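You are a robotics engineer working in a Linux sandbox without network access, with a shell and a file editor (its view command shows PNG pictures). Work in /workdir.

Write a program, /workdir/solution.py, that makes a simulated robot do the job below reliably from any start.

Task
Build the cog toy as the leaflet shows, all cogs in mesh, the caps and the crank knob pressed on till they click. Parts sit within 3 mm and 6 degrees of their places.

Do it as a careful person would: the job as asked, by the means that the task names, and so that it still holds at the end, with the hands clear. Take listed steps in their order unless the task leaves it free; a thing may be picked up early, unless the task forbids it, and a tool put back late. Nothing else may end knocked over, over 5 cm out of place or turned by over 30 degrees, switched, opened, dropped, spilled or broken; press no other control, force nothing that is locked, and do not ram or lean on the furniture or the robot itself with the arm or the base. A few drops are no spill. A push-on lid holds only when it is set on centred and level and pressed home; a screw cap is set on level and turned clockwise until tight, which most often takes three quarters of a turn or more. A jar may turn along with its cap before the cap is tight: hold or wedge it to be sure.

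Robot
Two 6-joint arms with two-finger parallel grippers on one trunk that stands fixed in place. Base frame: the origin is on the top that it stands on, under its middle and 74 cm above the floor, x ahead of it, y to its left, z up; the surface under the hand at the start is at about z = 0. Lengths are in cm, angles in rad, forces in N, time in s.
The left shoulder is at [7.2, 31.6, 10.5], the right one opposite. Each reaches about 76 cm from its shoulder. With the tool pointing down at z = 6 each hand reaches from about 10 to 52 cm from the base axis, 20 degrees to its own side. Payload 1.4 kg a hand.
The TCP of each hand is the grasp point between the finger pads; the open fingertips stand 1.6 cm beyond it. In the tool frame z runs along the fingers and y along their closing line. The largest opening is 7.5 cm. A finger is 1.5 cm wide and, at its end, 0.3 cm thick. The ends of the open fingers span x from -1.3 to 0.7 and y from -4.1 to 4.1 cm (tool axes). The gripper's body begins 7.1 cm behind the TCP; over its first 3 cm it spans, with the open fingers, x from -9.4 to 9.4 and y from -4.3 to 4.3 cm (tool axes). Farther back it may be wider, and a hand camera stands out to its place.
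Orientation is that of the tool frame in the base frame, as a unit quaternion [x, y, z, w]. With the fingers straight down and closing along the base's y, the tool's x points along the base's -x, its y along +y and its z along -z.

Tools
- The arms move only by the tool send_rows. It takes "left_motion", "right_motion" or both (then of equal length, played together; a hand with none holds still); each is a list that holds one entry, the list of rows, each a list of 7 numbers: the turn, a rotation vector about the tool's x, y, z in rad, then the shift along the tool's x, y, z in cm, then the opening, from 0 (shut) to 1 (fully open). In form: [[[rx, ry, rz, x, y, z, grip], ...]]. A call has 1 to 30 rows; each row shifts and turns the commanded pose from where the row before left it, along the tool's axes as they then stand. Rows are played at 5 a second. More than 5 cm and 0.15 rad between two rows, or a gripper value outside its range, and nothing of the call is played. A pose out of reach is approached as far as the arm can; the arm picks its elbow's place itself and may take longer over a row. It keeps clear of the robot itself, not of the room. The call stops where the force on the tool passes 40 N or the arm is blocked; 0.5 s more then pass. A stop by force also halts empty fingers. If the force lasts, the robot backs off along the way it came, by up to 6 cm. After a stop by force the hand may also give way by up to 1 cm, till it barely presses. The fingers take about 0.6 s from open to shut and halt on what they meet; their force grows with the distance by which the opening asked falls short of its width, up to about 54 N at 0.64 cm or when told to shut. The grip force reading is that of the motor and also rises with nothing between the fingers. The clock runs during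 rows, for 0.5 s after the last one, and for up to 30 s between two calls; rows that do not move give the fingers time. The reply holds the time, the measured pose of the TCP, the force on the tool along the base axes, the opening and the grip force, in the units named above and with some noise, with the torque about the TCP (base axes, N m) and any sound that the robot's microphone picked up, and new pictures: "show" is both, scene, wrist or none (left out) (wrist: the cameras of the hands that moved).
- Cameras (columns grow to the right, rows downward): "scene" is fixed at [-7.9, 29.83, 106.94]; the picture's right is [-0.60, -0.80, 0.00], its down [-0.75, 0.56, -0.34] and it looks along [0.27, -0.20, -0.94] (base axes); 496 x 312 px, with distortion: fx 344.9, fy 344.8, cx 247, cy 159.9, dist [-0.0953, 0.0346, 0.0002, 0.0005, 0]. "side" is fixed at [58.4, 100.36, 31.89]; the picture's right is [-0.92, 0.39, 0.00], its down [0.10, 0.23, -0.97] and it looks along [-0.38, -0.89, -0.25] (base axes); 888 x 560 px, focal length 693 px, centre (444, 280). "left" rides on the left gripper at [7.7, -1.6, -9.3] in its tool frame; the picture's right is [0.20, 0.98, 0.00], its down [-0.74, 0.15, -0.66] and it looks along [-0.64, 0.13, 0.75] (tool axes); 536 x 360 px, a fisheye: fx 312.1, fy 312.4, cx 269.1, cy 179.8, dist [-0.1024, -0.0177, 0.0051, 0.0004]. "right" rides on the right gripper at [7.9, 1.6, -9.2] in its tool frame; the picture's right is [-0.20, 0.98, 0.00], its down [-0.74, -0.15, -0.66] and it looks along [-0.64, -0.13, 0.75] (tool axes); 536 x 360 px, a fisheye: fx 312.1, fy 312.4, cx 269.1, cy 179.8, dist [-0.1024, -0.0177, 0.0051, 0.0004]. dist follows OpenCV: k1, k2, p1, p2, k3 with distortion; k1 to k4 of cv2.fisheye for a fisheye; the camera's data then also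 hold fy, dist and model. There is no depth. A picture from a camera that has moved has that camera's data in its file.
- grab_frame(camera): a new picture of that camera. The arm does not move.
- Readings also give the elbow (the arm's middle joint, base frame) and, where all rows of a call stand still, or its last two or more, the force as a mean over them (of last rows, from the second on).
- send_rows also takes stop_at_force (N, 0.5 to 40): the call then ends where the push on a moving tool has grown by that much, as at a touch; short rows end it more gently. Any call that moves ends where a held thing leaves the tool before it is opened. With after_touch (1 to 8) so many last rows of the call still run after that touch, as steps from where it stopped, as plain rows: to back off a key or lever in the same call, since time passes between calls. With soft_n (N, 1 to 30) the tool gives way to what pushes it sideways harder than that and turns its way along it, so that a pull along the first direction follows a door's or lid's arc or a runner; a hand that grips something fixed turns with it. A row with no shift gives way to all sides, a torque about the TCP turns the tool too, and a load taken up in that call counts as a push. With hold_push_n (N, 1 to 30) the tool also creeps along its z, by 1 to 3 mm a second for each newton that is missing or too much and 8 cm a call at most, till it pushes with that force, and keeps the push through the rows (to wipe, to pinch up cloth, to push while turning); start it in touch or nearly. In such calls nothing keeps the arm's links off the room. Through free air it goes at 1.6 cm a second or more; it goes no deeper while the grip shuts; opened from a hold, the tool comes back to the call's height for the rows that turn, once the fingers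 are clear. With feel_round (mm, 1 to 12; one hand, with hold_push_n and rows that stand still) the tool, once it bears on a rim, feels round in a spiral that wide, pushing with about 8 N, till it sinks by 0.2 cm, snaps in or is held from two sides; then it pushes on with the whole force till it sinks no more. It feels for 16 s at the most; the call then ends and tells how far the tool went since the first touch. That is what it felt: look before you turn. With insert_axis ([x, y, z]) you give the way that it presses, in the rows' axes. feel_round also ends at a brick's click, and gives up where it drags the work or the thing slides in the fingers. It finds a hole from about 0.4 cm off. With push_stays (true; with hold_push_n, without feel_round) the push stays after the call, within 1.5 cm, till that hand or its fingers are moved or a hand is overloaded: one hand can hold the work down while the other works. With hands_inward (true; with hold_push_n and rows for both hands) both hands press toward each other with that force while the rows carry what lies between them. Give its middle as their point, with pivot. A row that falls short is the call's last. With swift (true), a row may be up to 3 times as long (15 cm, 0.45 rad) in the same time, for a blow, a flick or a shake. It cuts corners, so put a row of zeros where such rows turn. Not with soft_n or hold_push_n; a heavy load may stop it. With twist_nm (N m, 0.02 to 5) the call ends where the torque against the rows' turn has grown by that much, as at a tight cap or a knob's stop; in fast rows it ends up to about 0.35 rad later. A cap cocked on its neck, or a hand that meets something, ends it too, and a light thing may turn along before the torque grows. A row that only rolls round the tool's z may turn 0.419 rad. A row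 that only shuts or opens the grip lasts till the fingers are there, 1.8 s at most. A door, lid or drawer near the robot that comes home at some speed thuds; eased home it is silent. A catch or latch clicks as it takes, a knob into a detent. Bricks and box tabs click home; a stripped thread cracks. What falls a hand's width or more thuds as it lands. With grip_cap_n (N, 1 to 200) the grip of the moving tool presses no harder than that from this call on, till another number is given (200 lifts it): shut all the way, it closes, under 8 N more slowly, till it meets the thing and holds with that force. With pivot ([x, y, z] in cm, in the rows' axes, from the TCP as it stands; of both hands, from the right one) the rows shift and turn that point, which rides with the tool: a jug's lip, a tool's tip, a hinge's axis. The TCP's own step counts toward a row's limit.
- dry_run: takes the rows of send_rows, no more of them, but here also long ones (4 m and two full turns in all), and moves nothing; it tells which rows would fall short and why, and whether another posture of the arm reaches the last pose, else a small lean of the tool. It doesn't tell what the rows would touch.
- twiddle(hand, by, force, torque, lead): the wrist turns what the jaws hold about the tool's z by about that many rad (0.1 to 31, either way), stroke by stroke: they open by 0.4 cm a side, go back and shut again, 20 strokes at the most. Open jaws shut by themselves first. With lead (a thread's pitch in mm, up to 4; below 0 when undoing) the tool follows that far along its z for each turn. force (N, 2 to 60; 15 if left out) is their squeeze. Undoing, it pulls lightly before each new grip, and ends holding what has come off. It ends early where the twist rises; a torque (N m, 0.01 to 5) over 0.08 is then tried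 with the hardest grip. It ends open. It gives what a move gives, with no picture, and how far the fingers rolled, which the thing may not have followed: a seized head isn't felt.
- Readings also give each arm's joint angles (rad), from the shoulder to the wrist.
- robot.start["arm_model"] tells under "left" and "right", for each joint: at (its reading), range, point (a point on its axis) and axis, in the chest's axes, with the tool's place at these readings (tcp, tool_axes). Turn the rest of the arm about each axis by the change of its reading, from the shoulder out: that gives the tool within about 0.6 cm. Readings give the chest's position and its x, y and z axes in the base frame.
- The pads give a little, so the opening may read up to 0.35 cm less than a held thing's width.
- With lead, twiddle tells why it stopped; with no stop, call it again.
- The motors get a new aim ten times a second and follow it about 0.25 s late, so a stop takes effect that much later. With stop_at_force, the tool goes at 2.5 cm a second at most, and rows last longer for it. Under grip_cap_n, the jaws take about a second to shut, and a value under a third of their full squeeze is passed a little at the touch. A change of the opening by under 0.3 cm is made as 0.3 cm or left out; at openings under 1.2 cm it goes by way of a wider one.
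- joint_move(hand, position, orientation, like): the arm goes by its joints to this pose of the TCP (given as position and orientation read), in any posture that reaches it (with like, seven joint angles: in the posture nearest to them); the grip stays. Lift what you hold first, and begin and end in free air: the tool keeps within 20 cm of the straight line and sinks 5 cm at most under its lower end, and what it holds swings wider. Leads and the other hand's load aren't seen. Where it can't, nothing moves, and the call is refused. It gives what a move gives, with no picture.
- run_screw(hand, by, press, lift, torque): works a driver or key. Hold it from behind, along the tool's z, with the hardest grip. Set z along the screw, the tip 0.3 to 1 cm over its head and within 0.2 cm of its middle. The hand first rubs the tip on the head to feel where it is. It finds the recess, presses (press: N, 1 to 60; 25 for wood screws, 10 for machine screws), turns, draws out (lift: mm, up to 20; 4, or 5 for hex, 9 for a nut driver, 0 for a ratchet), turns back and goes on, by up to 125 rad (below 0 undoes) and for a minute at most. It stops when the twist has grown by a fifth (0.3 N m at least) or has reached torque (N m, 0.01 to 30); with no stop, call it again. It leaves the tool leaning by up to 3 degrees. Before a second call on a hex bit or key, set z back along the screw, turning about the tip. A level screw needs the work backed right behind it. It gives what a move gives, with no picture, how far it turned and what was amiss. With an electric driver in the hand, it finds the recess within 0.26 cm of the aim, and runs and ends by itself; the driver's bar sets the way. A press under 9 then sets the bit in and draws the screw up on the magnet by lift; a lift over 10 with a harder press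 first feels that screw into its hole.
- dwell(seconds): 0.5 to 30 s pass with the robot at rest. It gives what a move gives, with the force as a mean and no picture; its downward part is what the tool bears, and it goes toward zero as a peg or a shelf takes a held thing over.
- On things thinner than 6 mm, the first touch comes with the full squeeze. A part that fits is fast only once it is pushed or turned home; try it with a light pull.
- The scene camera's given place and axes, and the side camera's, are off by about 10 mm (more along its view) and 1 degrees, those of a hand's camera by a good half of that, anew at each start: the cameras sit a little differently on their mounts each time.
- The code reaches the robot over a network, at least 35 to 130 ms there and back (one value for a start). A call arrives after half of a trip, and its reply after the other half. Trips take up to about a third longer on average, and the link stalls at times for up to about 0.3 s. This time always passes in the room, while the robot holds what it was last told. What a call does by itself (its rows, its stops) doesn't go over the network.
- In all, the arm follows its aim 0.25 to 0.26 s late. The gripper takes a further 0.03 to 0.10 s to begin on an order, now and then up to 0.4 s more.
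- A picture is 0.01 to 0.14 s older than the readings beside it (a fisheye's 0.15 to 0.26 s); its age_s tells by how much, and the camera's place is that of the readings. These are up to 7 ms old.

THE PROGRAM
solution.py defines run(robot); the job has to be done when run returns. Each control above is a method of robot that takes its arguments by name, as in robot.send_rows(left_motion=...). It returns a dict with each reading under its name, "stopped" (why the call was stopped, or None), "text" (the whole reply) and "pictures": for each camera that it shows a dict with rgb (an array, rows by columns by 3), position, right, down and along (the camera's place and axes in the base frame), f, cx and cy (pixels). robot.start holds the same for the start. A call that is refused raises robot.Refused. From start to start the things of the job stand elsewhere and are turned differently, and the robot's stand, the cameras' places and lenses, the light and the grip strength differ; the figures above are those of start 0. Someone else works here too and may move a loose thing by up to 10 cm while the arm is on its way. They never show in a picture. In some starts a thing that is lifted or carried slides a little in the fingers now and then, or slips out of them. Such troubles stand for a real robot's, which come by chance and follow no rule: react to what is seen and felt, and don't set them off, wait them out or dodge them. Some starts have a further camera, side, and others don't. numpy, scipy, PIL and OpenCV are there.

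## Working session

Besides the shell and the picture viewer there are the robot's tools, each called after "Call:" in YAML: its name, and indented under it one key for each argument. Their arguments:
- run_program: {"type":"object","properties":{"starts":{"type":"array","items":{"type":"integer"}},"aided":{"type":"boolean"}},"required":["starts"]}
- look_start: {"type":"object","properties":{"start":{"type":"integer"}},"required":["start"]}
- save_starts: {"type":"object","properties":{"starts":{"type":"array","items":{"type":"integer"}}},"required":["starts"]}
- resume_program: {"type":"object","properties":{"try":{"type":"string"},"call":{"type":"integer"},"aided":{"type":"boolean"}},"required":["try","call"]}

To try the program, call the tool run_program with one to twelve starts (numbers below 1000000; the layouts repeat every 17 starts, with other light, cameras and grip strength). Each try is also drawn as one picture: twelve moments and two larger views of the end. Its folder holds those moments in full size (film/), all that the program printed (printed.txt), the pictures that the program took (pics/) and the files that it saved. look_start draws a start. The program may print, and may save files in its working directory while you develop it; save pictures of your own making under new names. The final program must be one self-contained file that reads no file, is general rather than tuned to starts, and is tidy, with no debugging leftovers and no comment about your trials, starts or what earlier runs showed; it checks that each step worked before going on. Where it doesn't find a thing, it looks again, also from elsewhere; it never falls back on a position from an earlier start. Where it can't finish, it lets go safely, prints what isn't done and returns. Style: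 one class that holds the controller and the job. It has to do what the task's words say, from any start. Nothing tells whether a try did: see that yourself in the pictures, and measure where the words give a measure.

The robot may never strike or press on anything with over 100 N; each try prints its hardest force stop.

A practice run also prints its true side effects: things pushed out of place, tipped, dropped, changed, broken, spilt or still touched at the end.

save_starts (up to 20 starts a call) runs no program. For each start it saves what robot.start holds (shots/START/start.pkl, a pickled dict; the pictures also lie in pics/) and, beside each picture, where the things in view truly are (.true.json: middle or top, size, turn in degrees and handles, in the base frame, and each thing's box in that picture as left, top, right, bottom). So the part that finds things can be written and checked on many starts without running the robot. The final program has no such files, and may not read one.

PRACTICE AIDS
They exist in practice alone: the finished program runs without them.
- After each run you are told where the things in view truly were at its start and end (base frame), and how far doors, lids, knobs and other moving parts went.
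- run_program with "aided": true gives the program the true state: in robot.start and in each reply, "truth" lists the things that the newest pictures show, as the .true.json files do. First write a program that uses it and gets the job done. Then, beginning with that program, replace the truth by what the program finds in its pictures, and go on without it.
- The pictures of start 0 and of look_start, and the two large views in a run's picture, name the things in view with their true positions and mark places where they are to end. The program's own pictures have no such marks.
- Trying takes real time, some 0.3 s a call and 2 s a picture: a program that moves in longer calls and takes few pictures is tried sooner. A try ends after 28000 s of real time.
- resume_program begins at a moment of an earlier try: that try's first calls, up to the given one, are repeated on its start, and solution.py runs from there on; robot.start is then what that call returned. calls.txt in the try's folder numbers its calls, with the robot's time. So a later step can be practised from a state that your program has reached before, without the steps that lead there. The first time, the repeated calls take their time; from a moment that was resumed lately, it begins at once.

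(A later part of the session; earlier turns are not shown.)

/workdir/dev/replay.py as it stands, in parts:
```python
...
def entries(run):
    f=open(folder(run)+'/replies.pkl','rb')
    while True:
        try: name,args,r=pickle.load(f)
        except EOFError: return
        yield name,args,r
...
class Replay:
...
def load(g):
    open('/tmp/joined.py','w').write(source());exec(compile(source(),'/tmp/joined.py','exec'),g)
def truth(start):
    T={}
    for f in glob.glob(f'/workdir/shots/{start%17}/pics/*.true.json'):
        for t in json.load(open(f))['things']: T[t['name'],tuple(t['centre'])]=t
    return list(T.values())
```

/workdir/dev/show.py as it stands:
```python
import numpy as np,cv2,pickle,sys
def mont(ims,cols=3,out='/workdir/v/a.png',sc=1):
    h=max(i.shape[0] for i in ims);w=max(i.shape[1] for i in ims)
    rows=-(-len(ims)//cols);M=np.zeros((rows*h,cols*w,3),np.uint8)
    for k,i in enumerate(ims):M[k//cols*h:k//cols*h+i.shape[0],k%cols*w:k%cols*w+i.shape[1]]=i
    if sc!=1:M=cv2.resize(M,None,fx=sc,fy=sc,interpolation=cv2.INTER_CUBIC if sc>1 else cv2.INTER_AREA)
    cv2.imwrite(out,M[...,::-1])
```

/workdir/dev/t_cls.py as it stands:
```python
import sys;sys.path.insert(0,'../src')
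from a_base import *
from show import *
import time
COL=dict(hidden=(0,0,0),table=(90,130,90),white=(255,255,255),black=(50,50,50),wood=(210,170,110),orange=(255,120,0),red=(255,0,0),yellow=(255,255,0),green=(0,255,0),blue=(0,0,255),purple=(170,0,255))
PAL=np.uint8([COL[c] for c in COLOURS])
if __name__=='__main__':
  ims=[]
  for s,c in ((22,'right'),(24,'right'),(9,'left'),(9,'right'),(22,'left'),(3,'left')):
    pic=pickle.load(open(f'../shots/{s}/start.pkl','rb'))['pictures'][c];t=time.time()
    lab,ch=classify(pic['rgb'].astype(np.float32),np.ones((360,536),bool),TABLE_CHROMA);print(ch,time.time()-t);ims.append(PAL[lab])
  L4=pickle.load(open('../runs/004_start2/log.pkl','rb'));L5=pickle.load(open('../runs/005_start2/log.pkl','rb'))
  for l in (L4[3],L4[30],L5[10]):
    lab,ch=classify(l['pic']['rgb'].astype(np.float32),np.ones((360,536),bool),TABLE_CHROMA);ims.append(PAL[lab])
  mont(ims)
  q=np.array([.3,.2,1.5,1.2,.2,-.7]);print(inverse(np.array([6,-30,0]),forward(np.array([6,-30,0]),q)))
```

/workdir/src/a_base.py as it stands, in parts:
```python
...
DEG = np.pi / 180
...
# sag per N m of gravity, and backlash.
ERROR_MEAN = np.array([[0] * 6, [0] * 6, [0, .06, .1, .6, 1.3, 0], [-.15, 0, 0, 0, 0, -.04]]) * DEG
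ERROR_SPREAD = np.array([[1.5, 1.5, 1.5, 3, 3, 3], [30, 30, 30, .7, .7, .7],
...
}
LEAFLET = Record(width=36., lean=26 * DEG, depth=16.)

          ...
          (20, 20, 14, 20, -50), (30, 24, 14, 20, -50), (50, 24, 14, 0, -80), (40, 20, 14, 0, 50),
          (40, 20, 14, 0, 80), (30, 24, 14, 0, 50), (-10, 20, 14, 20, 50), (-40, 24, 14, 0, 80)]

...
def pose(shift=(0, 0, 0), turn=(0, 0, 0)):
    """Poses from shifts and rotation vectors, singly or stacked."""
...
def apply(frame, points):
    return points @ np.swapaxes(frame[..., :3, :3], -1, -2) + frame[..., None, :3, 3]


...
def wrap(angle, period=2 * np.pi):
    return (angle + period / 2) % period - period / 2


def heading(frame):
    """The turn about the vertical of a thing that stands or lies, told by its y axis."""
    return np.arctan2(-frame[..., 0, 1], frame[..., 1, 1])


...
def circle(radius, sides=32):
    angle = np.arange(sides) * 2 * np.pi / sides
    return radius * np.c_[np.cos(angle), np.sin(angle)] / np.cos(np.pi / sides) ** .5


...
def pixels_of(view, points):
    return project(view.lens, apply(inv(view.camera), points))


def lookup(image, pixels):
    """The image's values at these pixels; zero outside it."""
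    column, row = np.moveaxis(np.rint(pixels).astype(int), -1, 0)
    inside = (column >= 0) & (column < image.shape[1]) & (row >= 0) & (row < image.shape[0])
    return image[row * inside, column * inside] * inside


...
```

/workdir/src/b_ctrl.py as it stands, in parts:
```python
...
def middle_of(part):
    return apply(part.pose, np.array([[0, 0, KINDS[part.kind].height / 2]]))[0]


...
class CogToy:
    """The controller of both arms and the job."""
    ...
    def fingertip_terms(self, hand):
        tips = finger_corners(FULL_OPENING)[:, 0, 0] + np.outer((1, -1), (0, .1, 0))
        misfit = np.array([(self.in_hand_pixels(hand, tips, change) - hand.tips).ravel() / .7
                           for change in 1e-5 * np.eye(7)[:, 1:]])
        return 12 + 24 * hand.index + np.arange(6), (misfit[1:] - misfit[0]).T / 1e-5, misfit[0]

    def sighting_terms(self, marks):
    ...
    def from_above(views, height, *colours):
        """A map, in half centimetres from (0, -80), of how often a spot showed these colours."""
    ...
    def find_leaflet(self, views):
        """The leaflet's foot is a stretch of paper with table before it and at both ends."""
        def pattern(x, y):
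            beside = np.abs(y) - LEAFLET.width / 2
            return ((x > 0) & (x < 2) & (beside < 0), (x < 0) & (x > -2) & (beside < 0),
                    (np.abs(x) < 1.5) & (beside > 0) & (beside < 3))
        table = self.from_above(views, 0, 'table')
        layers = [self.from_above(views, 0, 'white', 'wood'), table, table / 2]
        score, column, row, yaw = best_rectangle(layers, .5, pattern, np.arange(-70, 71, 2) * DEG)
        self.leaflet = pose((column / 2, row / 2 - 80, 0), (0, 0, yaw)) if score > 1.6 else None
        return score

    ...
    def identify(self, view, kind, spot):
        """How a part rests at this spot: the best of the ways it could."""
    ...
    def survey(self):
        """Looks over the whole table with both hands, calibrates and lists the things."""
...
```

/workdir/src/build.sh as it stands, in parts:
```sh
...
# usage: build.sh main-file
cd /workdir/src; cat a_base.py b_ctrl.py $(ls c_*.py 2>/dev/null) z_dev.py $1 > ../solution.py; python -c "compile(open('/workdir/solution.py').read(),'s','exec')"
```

Call:
run_program:
  starts: [22,6,9,24]

```text
start 22: the program ran to its end; ended at 60 s after 24 calls; force stops 0; side effects: none; picture: runs/007_start22/film.png
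truly, at the start (base frame, cm): cog board middle [33.1, -11.7, 3.7], turned -92.0 degrees; red cog middle [21.9, -41.1, 1.1], turned -97.0 degrees; tall spacer middle [7.4, -8.1, 1.2], turned 75.0 degrees; yellow cog middle [25.1, 19.9, 1.4], turned 14.0 degrees; short spacer middle [49.8, -13.1, 0.5], turned -124.0 degrees; green cog middle [23.2, -58.0, 1.1], turned 75.0 degrees; short spacer middle [36.2, 34.6, 0.5], turned -158.0 degrees; blue cog middle [39.9, 15.9, 1.1], turned 111.0 degrees; short spacer middle [44.7, -25.1, 0.5], turned 152.0 degrees; purple cog middle [53.2, -52.7, 1.1], turned 73.0 degrees; short spacer middle [31.3, -30.5, 0.5], turned -41.0 degrees; axle cap middle [47.7, 4.0, 0.8], turned 16.0 degrees; axle cap middle [37.5, 23.6, 0.8], turned -109.0 degrees; axle cap middle [26.1, 28.1, 0.8], turned 66.0 degrees; axle cap middle [11.4, -16.0, 0.8], turned -138.0 degrees; axle cap middle [46.7, -56.0, 0.8], turned 22.0 degrees
truly, at the end (base frame, cm): cog board middle [33.1, -11.7, 3.7], turned -92.0 degrees; red cog middle [21.9, -41.1, 1.1], turned -97.0 degrees; tall spacer middle [7.4, -8.1, 1.2], turned 75.0 degrees; yellow cog middle [25.1, 19.9, 1.4], turned 14.0 degrees; short spacer middle [49.8, -13.1, 0.5], turned -124.0 degrees; green cog middle [23.2, -58.0, 1.1], turned 75.0 degrees; short spacer middle [36.2, 34.6, 0.5], turned -158.0 degrees; blue cog middle [39.9, 15.9, 1.1], turned 111.0 degrees; short spacer middle [44.7, -25.1, 0.5], turned 152.0 degrees; purple cog middle [53.2, -52.7, 1.1], turned 73.0 degrees; short spacer middle [31.3, -30.5, 0.5], turned -41.0 degrees; axle cap middle [47.7, 4.0, 0.8], turned 16.0 degrees; axle cap middle [37.5, 23.6, 0.8], turned -109.0 degrees; axle cap middle [26.1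, 28.1, 0.8], turned 66.0 degrees; axle cap middle [11.4, -16.0, 0.8], turned -138.0 degrees; axle cap middle [46.7, -56.0, 0.8], turned 22.0 degrees

start 6: the program ran to its end; ended at 55 s after 24 calls; force stops 0; side effects: none; picture: runs/007_start6/film.png
truly, at the start (base frame, cm): cog board middle [37.0, -15.9, 3.7], turned -45.0 degrees; red cog middle [66.0, -43.9, 1.1], turned 162.0 degrees; tall spacer middle [44.6, -1.2, 1.2], turned -92.0 degrees; yellow cog middle [12.4, -6.3, 1.4], turned 157.0 degrees; short spacer middle [7.6, 7.2, 0.5], turned 19.0 degrees; green cog middle [55.4, -50.9, 1.1], turned 169.0 degrees; short spacer middle [21.8, 6.6, 0.5], turned -47.0 degrees; blue cog middle [15.2, 23.6, 1.1], turned -148.0 degrees; short spacer middle [42.7, -49.0, 0.5], turned 161.0 degrees; purple cog middle [40.9, -38.9, 1.1], turned 60.0 degrees; short spacer middle [58.6, -31.1, 0.5], turned -82.0 degrees; axle cap middle [37.6, 5.1, 0.8], turned -7.0 degrees; axle cap middle [37.0, 15.2, 0.8], turned -63.0 degrees; axle cap middle [28.5, 12.0, 0.8], turned -48.0 degrees; axle cap middle [67.5, -24.6, 0.8], turned -83.0 degrees; axle cap middle [52.4, -26.0, 0.8], turned 124.0 degrees
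truly, at the end (base frame, cm): cog board middle [37.0, -15.9, 3.7], turned -45.0 degrees; red cog middle [66.0, -43.9, 1.1], turned 162.0 degrees; tall spacer middle [44.6, -1.2, 1.2], turned -92.0 degrees; yellow cog middle [12.4, -6.3, 1.4], turned 157.0 degrees; short spacer middle [7.6, 7.2, 0.5], turned 19.0 degrees; green cog middle [55.4, -50.9, 1.1], turned 169.0 degrees; short spacer middle [21.8, 6.6, 0.5], turned -47.0 degrees; blue cog middle [15.2, 23.6, 1.1], turned -148.0 degrees; short spacer middle [42.7, -49.0, 0.5], turned 161.0 degrees; purple cog middle [40.9, -38.9, 1.1], turned 60.0 degrees; short spacer middle [58.6, -31.1, 0.5], turned -82.0 degrees; axle cap middle [37.6, 5.1, 0.8], turned -7.0 degrees; axle cap middle [37.0, 15.2, 0.8], turned -63.0 degrees; axle cap middle [28.5, 12.0, 0.8], turned -48.0 degrees; axle cap middle [67.5, -24.6, 0.8], turned -83.0 degrees; axle cap middle [52.4, -26.0, 0.8], turned 124.0 degrees
(-70, 20, 14, 0, -50) stopped in row 6 (left hand): the arm was blocked; the commanded pose is now the measured one []
(-30, 20, 14, 10, -50) stopped in row 3 (left hand): the arm was blocked; the commanded pose is now the measured one []

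start 9: the program ran to its end; ended at 59 s after 24 calls; force stops 0; side effects: none; picture: runs/007_start9/film.png
truly, at the start (base frame, cm): cog board middle [27.5, -3.9, 3.7], turned -87.0 degrees; red cog middle [32.7, -39.2, 1.1], turned 104.0 degrees; tall spacer middle [16.7, 33.6, 1.2], turned -10.0 degrees; yellow cog middle [37.9, 39.1, 1.4], turned 72.0 degrees; short spacer middle [4.5, 13.2, 0.5], turned -36.0 degrees; green cog middle [9.9, -13.4, 1.1], turned -93.0 degrees; short spacer middle [16.6, 23.3, 0.5], turned 51.0 degrees; blue cog middle [52.0, 31.0, 1.1], turned 118.0 degrees; short spacer middle [41.8, 4.5, 0.5], turned 29.0 degrees; purple cog middle [36.4, -24.4, 1.1], turned -158.0 degrees; short spacer middle [21.3, -42.8, 0.5], turned -12.0 degrees; axle cap middle [27.3, 16.6, 0.8], turned 179.0 degrees; axle cap middle [34.9, 14.6, 0.8], turned -74.0 degrees; axle cap middle [42.9, -6.9, 0.8], turned -154.0 degrees; axle cap middle [41.0, -15.9, 0.8], turned 56.0 degrees; axle cap middle [11.7, -21.1, 0.8], turned 131.0 degrees
truly, at the end (base frame, cm): cog board middle [27.5, -3.9, 3.7], turned -87.0 degrees; red cog middle [32.7, -39.2, 1.1], turned 104.0 degrees; tall spacer middle [16.7, 33.6, 1.2], turned -10.0 degrees; yellow cog middle [37.9, 39.1, 1.4], turned 72.0 degrees; short spacer middle [4.5, 13.2, 0.5], turned -36.0 degrees; green cog middle [9.9, -13.4, 1.1], turned -93.0 degrees; short spacer middle [16.6, 23.3, 0.5], turned 51.0 degrees; blue cog middle [52.0, 31.0, 1.1], turned 118.0 degrees; short spacer middle [41.8, 4.5, 0.5], turned 29.0 degrees; purple cog middle [36.4, -24.4, 1.1], turned -158.0 degrees; short spacer middle [21.3, -42.8, 0.5], turned -12.0 degrees; axle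 cap middle [27.3, 16.6, 0.8], turned 179.0 degrees; axle cap middle [34.9, 14.6, 0.8], turned -74.0 degrees; axle cap middle [42.9, -6.9, 0.8], turned -154.0 degrees; axle cap middle [41.0, -15.9, 0.8], turned 56.0 degrees; axle cap middle [11.7, -21.1, 0.8], turned 131.0 degrees

start 24: the program ran to its end; ended at 58 s after 24 calls; force stops 0; side effects: none; picture: runs/007_start24/film.png
truly, at the start (base frame, cm): cog board middle [26.2, -1.2, 3.7], turned -179.0 degrees; red cog middle [18.9, -23.7, 1.1], turned 62.0 degrees; tall spacer middle [15.1, 17.1, 1.2], turned -99.0 degrees; yellow cog middle [3.4, 14.7, 1.4], turned -151.0 degrees; short spacer middle [51.0, 22.3, 0.5], turned 55.0 degrees; green cog middle [59.9, -29.3, 1.1], turned 157.0 degrees; short spacer middle [36.4, 27.9, 0.5], turned -33.0 degrees; blue cog middle [31.7, 14.3, 1.1], turned 144.0 degrees; short spacer middle [44.0, -17.6, 0.5], turned 61.0 degrees; purple cog middle [24.5, -45.2, 1.1], turned 0.0 degrees; short spacer middle [29.3, -14.7, 0.5], turned -170.0 degrees; axle cap middle [44.7, -4.7, 0.8], turned 147.0 degrees; axle cap middle [41.8, 14.5, 0.8], turned 7.0 degrees; axle cap middle [46.0, 9.3, 0.8], turned -100.0 degrees; axle cap middle [49.0, -0.6, 0.8], turned -15.0 degrees; axle cap middle [34.1, -40.5, 0.8], turned -115.0 degrees
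truly, at the end (base frame, cm): cog board middle [26.2, -1.2, 3.7], turned -179.0 degrees; red cog middle [18.9, -23.7, 1.1], turned 62.0 degrees; tall spacer middle [15.1, 17.1, 1.2], turned -99.0 degrees; yellow cog middle [3.4, 14.7, 1.4], turned -151.0 degrees; short spacer middle [51.0, 22.3, 0.5], turned 55.0 degrees; green cog middle [59.9, -29.3, 1.1], turned 157.0 degrees; short spacer middle [36.4, 27.9, 0.5], turned -33.0 degrees; blue cog middle [31.7, 14.3, 1.1], turned 144.0 degrees; short spacer middle [44.0, -17.6, 0.5], turned 61.0 degrees; purple cog middle [24.5, -45.2, 1.1], turned 0.0 degrees; short spacer middle [29.3, -14.7, 0.5], turned -170.0 degrees; axle cap middle [44.7, -4.7, 0.8], turned 147.0 degrees; axle cap middle [41.8, 14.5, 0.8], turned 7.0 degrees; axle cap middle [46.0, 9.3, 0.8], turned -100.0 degrees; axle cap middle [49.0, -0.6, 0.8], turned -15.0 degrees; axle cap middle [34.1, -40.5, 0.8], turned -115.0 degrees
```

```bash
ls /workdir/runs
```

```text
002_start2
003_start2
004_start2
005_start2
007_start22
007_start24
007_start6
007_start9
```

```bash
cd /workdir/dev; python -c "
from replay import *
from show import *
import os
E=list(entries(7)) if 0 else None
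import replay
replay.folder=lambda r:'/workdir/runs/007_start6'
for i,(n,a,r) in enumerate(replay.entries(7)):
    if i<4:print(r['left_position'],r['left_force'],r['left_joint angles'],r['stopped'])
print(sorted(os.listdir('../runs/007_start6/film'))[:14])
f=sorted(glob.glob('../runs/007_start6/film/*.png'))
mont([cv2.imread(x)[...,::-1] for x in [f[0],f[1],'../shots/6/pics/000_scene.png','../runs/007_start6/pics/000_left.png']],2)
"
```

```text
[38.7, 22.09, 13.56] [0.2, 0.1, -0.9] [0.208, 0.443, 0.0, 1.243, 1.471, 1.566, 0.208] None
[36.61, 31.6, 14.7] [0.8, 0.6, 0.0] [-0.096, 0.316, 0.0, 1.375, 1.47, 1.574, 0.323] stopped in row 6 (left hand): the arm was blocked; the commanded pose is now the measured one
[35.67, 32.38, 14.83] [-1.0, 0.1, -0.1] [-0.129, 0.267, 0.0, 1.429, 1.452, 1.576, 0.353] stopped in row 3 (left hand): the arm was blocked; the commanded pose is now the measured one
[26.1, 33.63, 14.34] [0.7, 0.0, 0.2] [-0.368, -0.468, 0.0, 2.129, 1.127, 1.503, 0.674] None
['00_0s.png', '01_7s.png', '02_7s.png', '03_14s.png', '04_21s.png', '05_30s.png', '06_30s.png', '07_36s.png', '08_44s.png', '09_50s.png', '10_50s.png', '11_55s.png']
```

View /workdir/v/a.png

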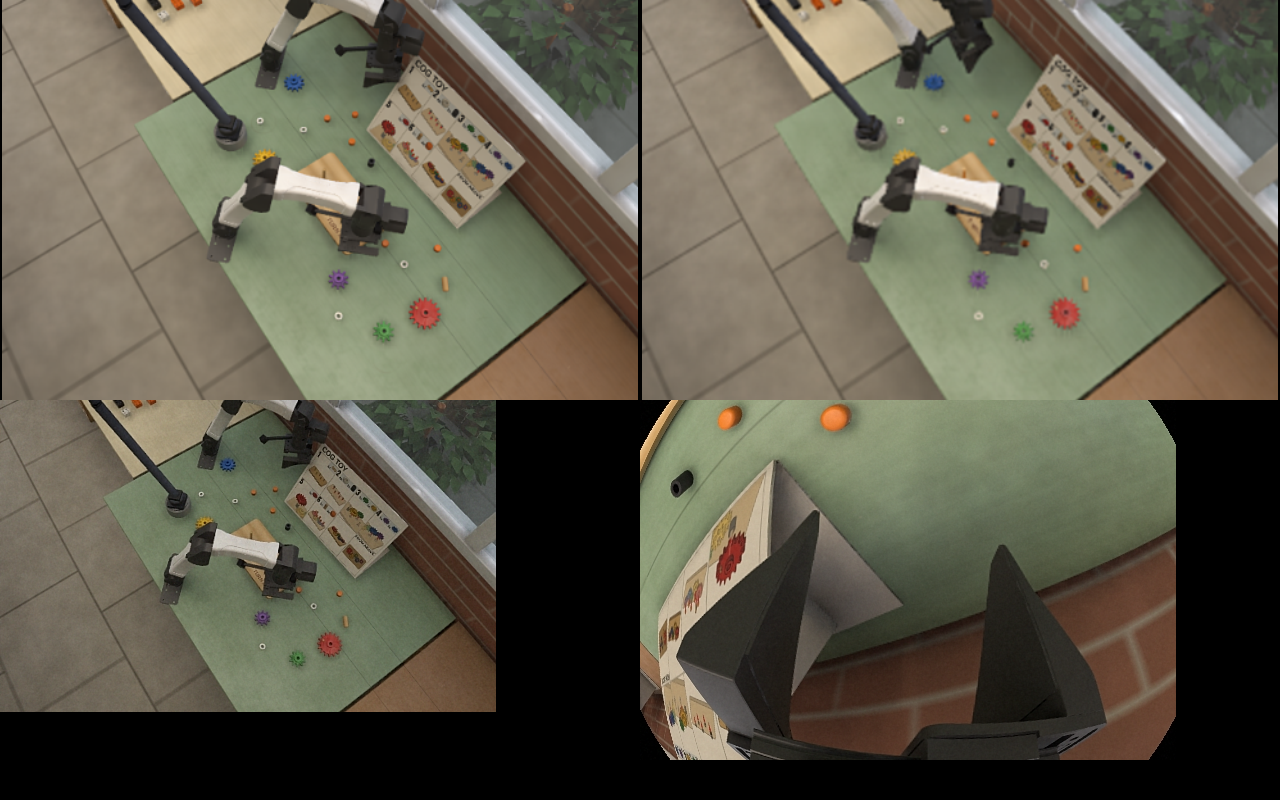

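```bash
cd /workdir/dev; sed -i "s#^def folder(run).*#def folder(run): return glob.glob(f'/workdir/runs/*{run}')[-1]#" replay.py; cat > t_sur.py <<'E'
from replay import *
from show import *
import time
load(globals())
def report(job,start,verbose=True):
    T=truth(start);name=lambda t:t['name'].replace('axle ','').replace('crank ','')
    b=[t for t in T if t['name']=='cog board'][0]
    print('board err',job.board.pose[:2,3]-b['centre'][:2],round(np.degrees(wrap(heading(job.board.pose)-b['yaw']*DEG)),1),'n',sum(s.mark is job.board for s in job.sightings),'of',len(job.sightings),'leaf',None if job.leaflet is None else (job.leaflet[:2,3],round(heading(job.leaflet)/DEG)))
    print(' stand',job.stand[:3],job.stand[3:]/DEG)
    for h in job.hands:e=job.errors[h.index];print(' ',e[0]/DEG,e[1,:3],e[1,3:]/DEG,e[2]/DEG,e[3]/DEG,job.fingertip_terms(h)[2]*.7)
    z=[(m**2).sum() for c,r,m in job.sighting_terms([s.mark for s in job.sightings])];print(' chi2',np.percentile(z,[25,50,75,95]))
    for p in job.parts:
        c=middle_of(p);d=[(norm(c[:2]-t['centre'][:2]),i) for i,t in enumerate(T) if name(t)==p.kind]
        e=c[:2]-T[min(d)[1]]['centre'][:2] if d else None
        if verbose or e is None or norm(e)>1:print('  ',p.kind,p.how,c[:2],e,len(p.looks),np.array(p.looks)[:,0])
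    print(' missing',[(name(t),t['centre']) for t in T if t['name']!='cog board' and not any(p.kind==name(t) and norm(middle_of(p)[:2]-t['centre'][:2])<1 for p in job.parts)],len(job.parts))
if __name__=='__main__':
  ims=[]
  for run in sys.argv[1:]:
    job=CogToy(Replay(run));t=time.time();views=job.survey();print(run,round(time.time()-t,1),'s',job.find_leaflet(views))
    report(job,int(run.split('start')[1]),len(sys.argv)==2)
    im=np.dstack([job.from_above(views,0,'wood'),job.from_above(views,0,'table'),job.from_above(views,0,'white')]);im=cv2.resize(np.uint8(im*255),None,fx=2,fy=2)
    if job.leaflet is not None:
        P=apply(job.leaflet,np.array([[0,-18,0],[0,18,0],[16,18,0],[16,-18,0.]]));cv2.polylines(im,[np.int32((P[:,:2]+(0,80))*4)],True,(255,255,255))
    ims.append(im)
  mont(ims,4)
E
python t_sur.py 007_start9
```

```text
007_start9 3.6 s 2.306610345840454
board err [ 0.72 -0.62] -1.8 n 14 of 87 leaf (array([54., -8.]), 0)
 stand [-0.    0.   -0.08] [-0.07 -0.77 -0.03]
  [-1.01 -0.96  0.12 -3.69 -0.5  -2.86] [ 0.14 -0.33 -0.89] [-0.32  0.17 -0.51] [ 0.    0.05  0.04 -0.07  1.53  0.01] [-0.07  0.01  0.01  0.   -0.07 -0.07] [ 0.33  0.37 -0.94 -0.61]
  [-2.25 -0.37  0.33 -0.41 -1.24 -0.67] [ 0.68  0.71 -0.82] [-0.08  0.41  0.2 ] [ 0.    0.07  0.02  0.    1.62 -0.09] [-0.14  0.    0.01  0.01 -0.02 -0.07] [ 0.43 -0.04 -0.55  0.01]
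 chi2 [0.59 1.09 2.61 3.78]
   yellow cog upright [39.49 38.08] [ 1.59 -1.02] 3 [0.77 0.72 0.75]
   blue cog upright [53.58 29.74] [ 1.58 -1.26] 6 [0.91 0.89 0.87 0.93 0.86 0.92]
   short spacer upright [42.75  3.46] [ 0.95 -1.04] 7 [0.97 0.89 0.99 0.97 0.97 0.99 0.7 ]
   tall spacer upright [18.14 32.99] [ 1.44 -0.61] 3 [0.96 0.95 0.96]
   cap upright [36.14 13.73] [ 1.24 -0.87] 8 [1.   1.   1.   1.   1.   0.97 1.   1.  ]
   short spacer upright [17.93 22.74] [ 1.33 -0.56] 3 [0.93 0.91 0.93]
   cap upright [28.48 15.91] [ 1.18 -0.69] 7 [0.97 1.   1.   1.   1.   1.   1.  ]
   cap upright [43.65 -7.91] [ 0.75 -1.01] 9 [1. 1. 1. 1. 1. 1. 1. 1. 1.]
   short spacer upright [10.23 36.7 ] [-6.37 13.4 ] 1 [0.59]
   short spacer upright [ 5.83 13.01] [ 1.33 -0.19] 4 [0.94 0.92 0.84 0.7 ]
   cap upright [ 41.49 -16.84] [ 0.49 -0.94] 6 [0.97 1.   1.   1.   1.   0.97]
   knob lying [ 40.28 -17.36] None 1 [0.83]
   short spacer upright [ 20.91 -43.06] [-0.39 -0.26] 4 [0.91 0.93 0.97 0.92]
   knob lying [ 42.38 -35.28] None 4 [0.98 1.   0.98 0.89]
   red cog upright [ 32.41 -39.84] [-0.29 -0.64] 2 [0.96 0.96]
   purple cog upright [ 36.64 -25.33] [ 0.24 -0.93] 4 [0.96 0.95 0.97 0.96]
   short spacer upright [  8.4  -36.84] [-12.9    5.96] 1 [0.72]
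   cap upright [ 11.96 -21.3 ] [ 0.26 -0.2 ] 3 [0.97 1.   1.  ]
   green cog upright [ 10.45 -13.58] [ 0.55 -0.18] 2 [0.95 0.98]
 missing [('tall spacer', [16.7, 33.6, 1.2]), ('yellow cog', [37.9, 39.1, 1.4]), ('short spacer', [4.5, 13.2, 0.5]), ('short spacer', [16.6, 23.3, 0.5]), ('blue cog', [52.0, 31.0, 1.1]), ('short spacer', [41.8, 4.5, 0.5]), ('cap', [27.3, 16.6, 0.8]), ('cap', [34.9, 14.6, 0.8]), ('cap', [42.9, -6.9, 0.8]), ('cap', [41.0, -15.9, 0.8])] 19
```

```bash
cd /workdir/dev; python - <<'E'
s=open('t_sur.py').read()
s=s.replace("""    print('board err',""","""    A=[(middle_of(p)[:2],t['centre'][:2]) for p in job.parts for t in T if name(t)==p.kind and norm(middle_of(p)[:2]-t['centre'][:2])<3.5 and len(p.looks)>1]
    P,Q=np.array(A).transpose(1,0,2);zp=(P-P.mean(0))@[1,1j];zq=(Q-Q.mean(0))@[1,1j];k=(zp*zq.conj()).sum()/(abs(zq)**2).sum();print('scale',round(abs(k),4),end=' ');k/=abs(k)
    for t in T:
        z=(np.array(t['centre'][:2])-Q.mean(0))@[1,1j]*k+P.mean(0)@[1,1j];t['centre']=np.array([z.real,z.imag]);t['yaw']+=np.angle(k)/DEG
    errs=[]
    print('board err',""").replace("""        if verbose or""","""        if e is not None and norm(e)<1:errs.append(norm(e))
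        if verbose or""").replace("""len(job.parts))
if __""","""len(job.parts),'err',np.median(errs).round(2),np.max(errs).round(2))
if __""")
open('t_sur.py','w').write(s)
E
python t_sur.py 007_start9 007_start22 007_start6 007_start24
```

```text
007_start9 3.5 s 2.306610345840454
scale 0.9975 board err [0.02 0.05] -0.4 n 14 of 87 leaf (array([54., -8.]), 0)
 stand [-0.    0.   -0.08] [-0.07 -0.77 -0.03]
  [-1.01 -0.96  0.12 -3.69 -0.5  -2.86] [ 0.14 -0.33 -0.89] [-0.32  0.17 -0.51] [ 0.    0.05  0.04 -0.07  1.53  0.01] [-0.07  0.01  0.01  0.   -0.07 -0.07] [ 0.33  0.37 -0.94 -0.61]
  [-2.25 -0.37  0.33 -0.41 -1.24 -0.67] [ 0.68  0.71 -0.82] [-0.08  0.41  0.2 ] [ 0.    0.07  0.02  0.    1.62 -0.09] [-0.14  0.    0.01  0.01 -0.02 -0.07] [ 0.43 -0.04 -0.55  0.01]
 chi2 [0.59 1.09 2.61 3.78]
   short spacer upright [10.23 36.7 ] [-7.74 13.81] 1 [0.59]
   knob lying [ 40.28 -17.36] None 1 [0.83]
   knob lying [ 42.38 -35.28] None 4 [0.98 1.   0.98 0.89]
   short spacer upright [  8.4  -36.84] [-12.66   6.46] 1 [0.72]
 missing [] 19 err 0.1 0.29
007_start22 3.8 s 2.3087332248687744
scale 1.0023 board err [ 0.01 -0.06] -0.2 n 15 of 82 leaf (array([54., -8.]), 0)
 stand [-0.   -0.    0.31] [ 0.07 -0.87 -0.05]
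  [1.06 0.6  0.41 0.07 0.96 5.01] [-0.35 -0.2  -0.36] [ 0.25 -0.31  0.41] [ 0.    0.06  0.09  0.39  2.04 -0.04] [-0.17 -0.01  0.01  0.01  0.03 -0.02] [ 0.93 -0.06 -0.76 -0.64]
  [ 1.01  0.32 -0.43 -2.01 -0.67  0.13] [-0.35 -0.12 -0.49] [ 0.36 -0.28 -0.09] [0.   0.07 0.11 0.2  2.49 0.01] [-0.16  0.01 -0.01  0.01  0.   -0.01] [ 0.89 -0.61 -1.27 -0.28]
 chi2 [0.73 1.1  1.89 3.19]
   knob lying [ 48.17 -54.42] None 1 [0.79]
   knob lying [ 35.12 -39.4 ] None 5 [0.98 0.96 1.   0.98 0.9 ]
   knob lying [47.84  3.47] None 4 [0.9  0.81 0.85 0.86]
   short spacer upright [  9.05 -36.9 ] [-22.77  -6.87] 1 [0.64]
   knob lying [ 11.53 -15.94] None 3 [0.67 0.72 0.72]
   short spacer upright [ 57.19 -52.68] [ 12.08 -28.28] 1 [0.58]
 missing [] 21 err 0.09 0.17
007_start6 3.2 s 2.22697377204895
scale 1.0008 board err [0.05 0.01] 0.3 n 15 of 77 leaf (array([ 32., -23.]), 44)
 stand [-0.  0. -0.] [-0.07 -0.79  0.09]
  [-0.28  0.06  0.28 -1.48  2.63 -2.13] [-0.03  0.37  0.85] [-0.16  0.46 -0.44] [ 0.    0.04 -0.02 -0.04  2.36  0.14] [-0.11 -0.03  0.01  0.05 -0.05 -0.03] [ 1.37 -0.58 -0.7  -0.23]
  [-1.08 -0.16  0.2   0.66  0.39 -3.77] [-0.03  0.29  0.33] [0.18 0.06 0.13] [ 0.    0.09  0.05  0.4   2.23 -0.03] [-0.16 -0.01  0.    0.03 -0.01 -0.04] [ 0.71 -0.54 -0.77 -0.19]
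 chi2 [0.51 0.94 2.63 3.96]
   knob lying [ 69.95 -36.28] None 3 [1.   0.98 0.98]
 missing [] 16 err 0.04 0.21
007_start24 3.4 s 2.30181884765625
scale 1.0026 board err [0.01 0.05] -0.2 n 15 of 94 leaf (array([52.5,  1.5]), 0)
 stand [0.   0.   0.09] [ 0.07 -0.76  0.01]
  [ 1.57  0.33  0.32  2.86 -0.51 -1.78] [-0.52 -0.42 -0.21] [ 0.21  0.22 -0.41] [ 0.    0.03  0.11  0.58  1.91 -0.2 ] [-0.2  -0.    0.01  0.04 -0.05  0.04] [ 0.85 -0.08 -0.96 -0.63]
  [ 2.17  0.08  0.11 -0.3   2.51  2.  ] [-0.06  0.17  0.36] [-0.34  0.19  0.65] [ 0.    0.05  0.04  0.29  2.41 -0.29] [-0.2   0.01 -0.    0.04 -0.01 -0.  ] [ 0.81 -0.35 -1.57 -0.49]
 chi2 [0.55 0.94 2.12 3.66]
   knob lying [ 40.34 -36.69] None 4 [1.   1.   0.96 0.94]
   short spacer upright [ 26.32 -46.75] [ -2.46 -32.46] 1 [0.55]
 missing [('tall spacer', array([13.75, 17.13]))] 16 err 0.08 0.14
```

View /workdir/v/a.png

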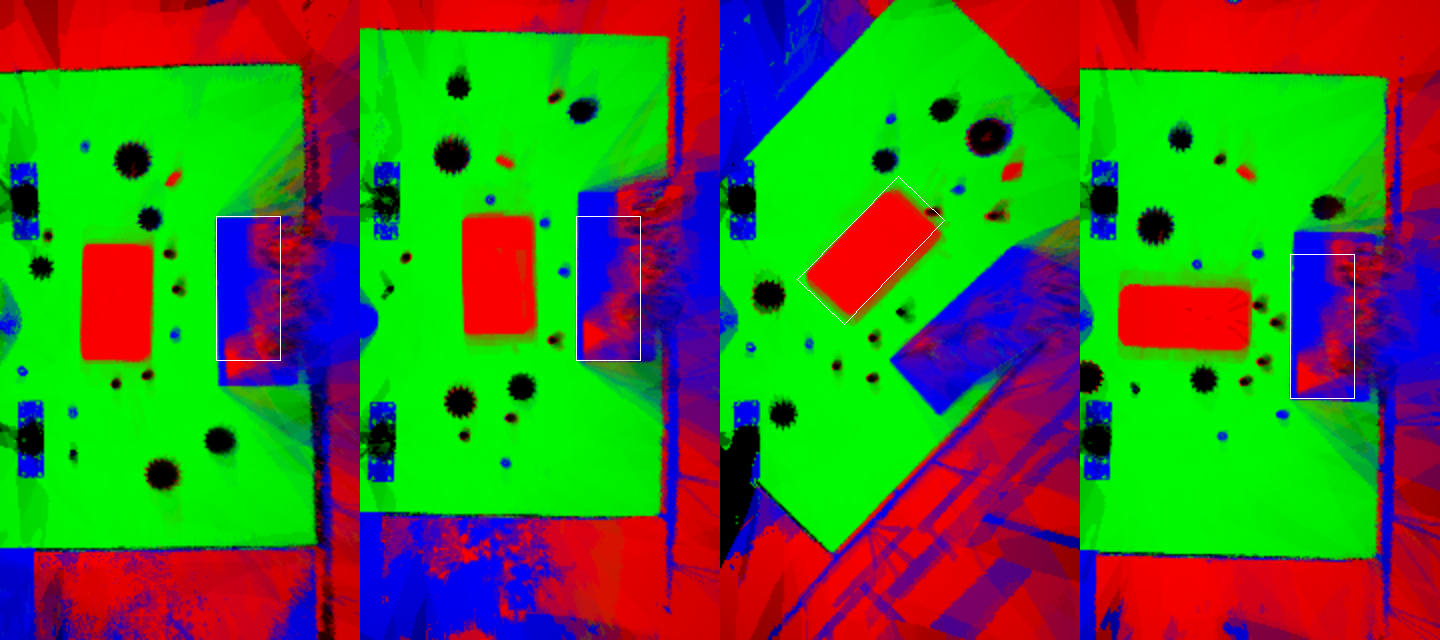

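```bash
cd /workdir/src; python - <<'E'
s=open('a_base.py').read()
s=s.replace("LEAFLET = Record(width=36., lean=26 * DEG, depth=16.)","LEAFLET = Record(width=42., lean=27 * DEG, wall=18.)")
s=s.replace("[0, .06, .1, .6, 1.3, 0]","[0, .06, .07, .35, 2, 0]").replace("(-40, 24, 14, 0, 80)]","(-40, 20, 14, 0, 80)]")
open('a_base.py','w').write(s)
s=open('b_ctrl.py').read()
s=s.replace("self.from_above(views, 0, 'white', 'wood')","self.from_above(views, 0, 'white')").replace("(0, .1, 0))","(0, .06, 0))")
open('b_ctrl.py','w').write(s)
E
cd ../dev; cat > t_x.py <<'E'
from t_sur import *
from t_cls import PAL
def crop(v,p,r=40,sc=4,lab=False,found=None):
    u=pixels_of(v,np.array([p]))[0];M=np.float32([[sc,0,(r-u[0])*sc],[0,sc,(r-u[1])*sc]])
    im=cv2.warpAffine(PAL[v.labels] if lab else np.uint8(255*(v.rgb/255)**.8),M,(2*r*sc,2*r*sc),flags=cv2.INTER_NEAREST if lab else cv2.INTER_CUBIC)
    for f in ([found] if isinstance(found,Record) else found or []):
        for q,a in zip(f.pixels,f.agree):cv2.circle(im,tuple(np.int32((q@M[:,:2].T+M[:,2])*8)),8,(0,255,255) if a>.5 else (255,0,0),-1,cv2.LINE_AA,3)
    return im
if __name__=='__main__':
  job=CogToy(Replay('007_start24'));views=job.survey();ims=[]
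  p=np.array([13.75,17.13,1.2])
  for v in views:
    if lookup(v.clear,pixels_of(v,p[None]))[0] and len(ims)<6:ims+=[crop(v,p,30),crop(v,p,30,lab=True)]
  for run in('007_start24','007_start9','007_start22'):
    job=CogToy(Replay(run));views=job.survey();k=max([p for p in job.parts if p.kind=='knob'],key=lambda p:len(p.looks));p=middle_of(k)
    V=sorted([v for v in views if lookup(v.clear,pixels_of(v,p[None]))[0]],key=lambda v:norm(v.camera[:3,3]-p))[:3]
    for v in V:ims+=[crop(v,p,40,3),crop(v,p,40,3,found=job.identify(v,'knob',p*(1,1,0)))]
  mont(ims,6)
E
python t_x.py
```

```text
(no output)
```

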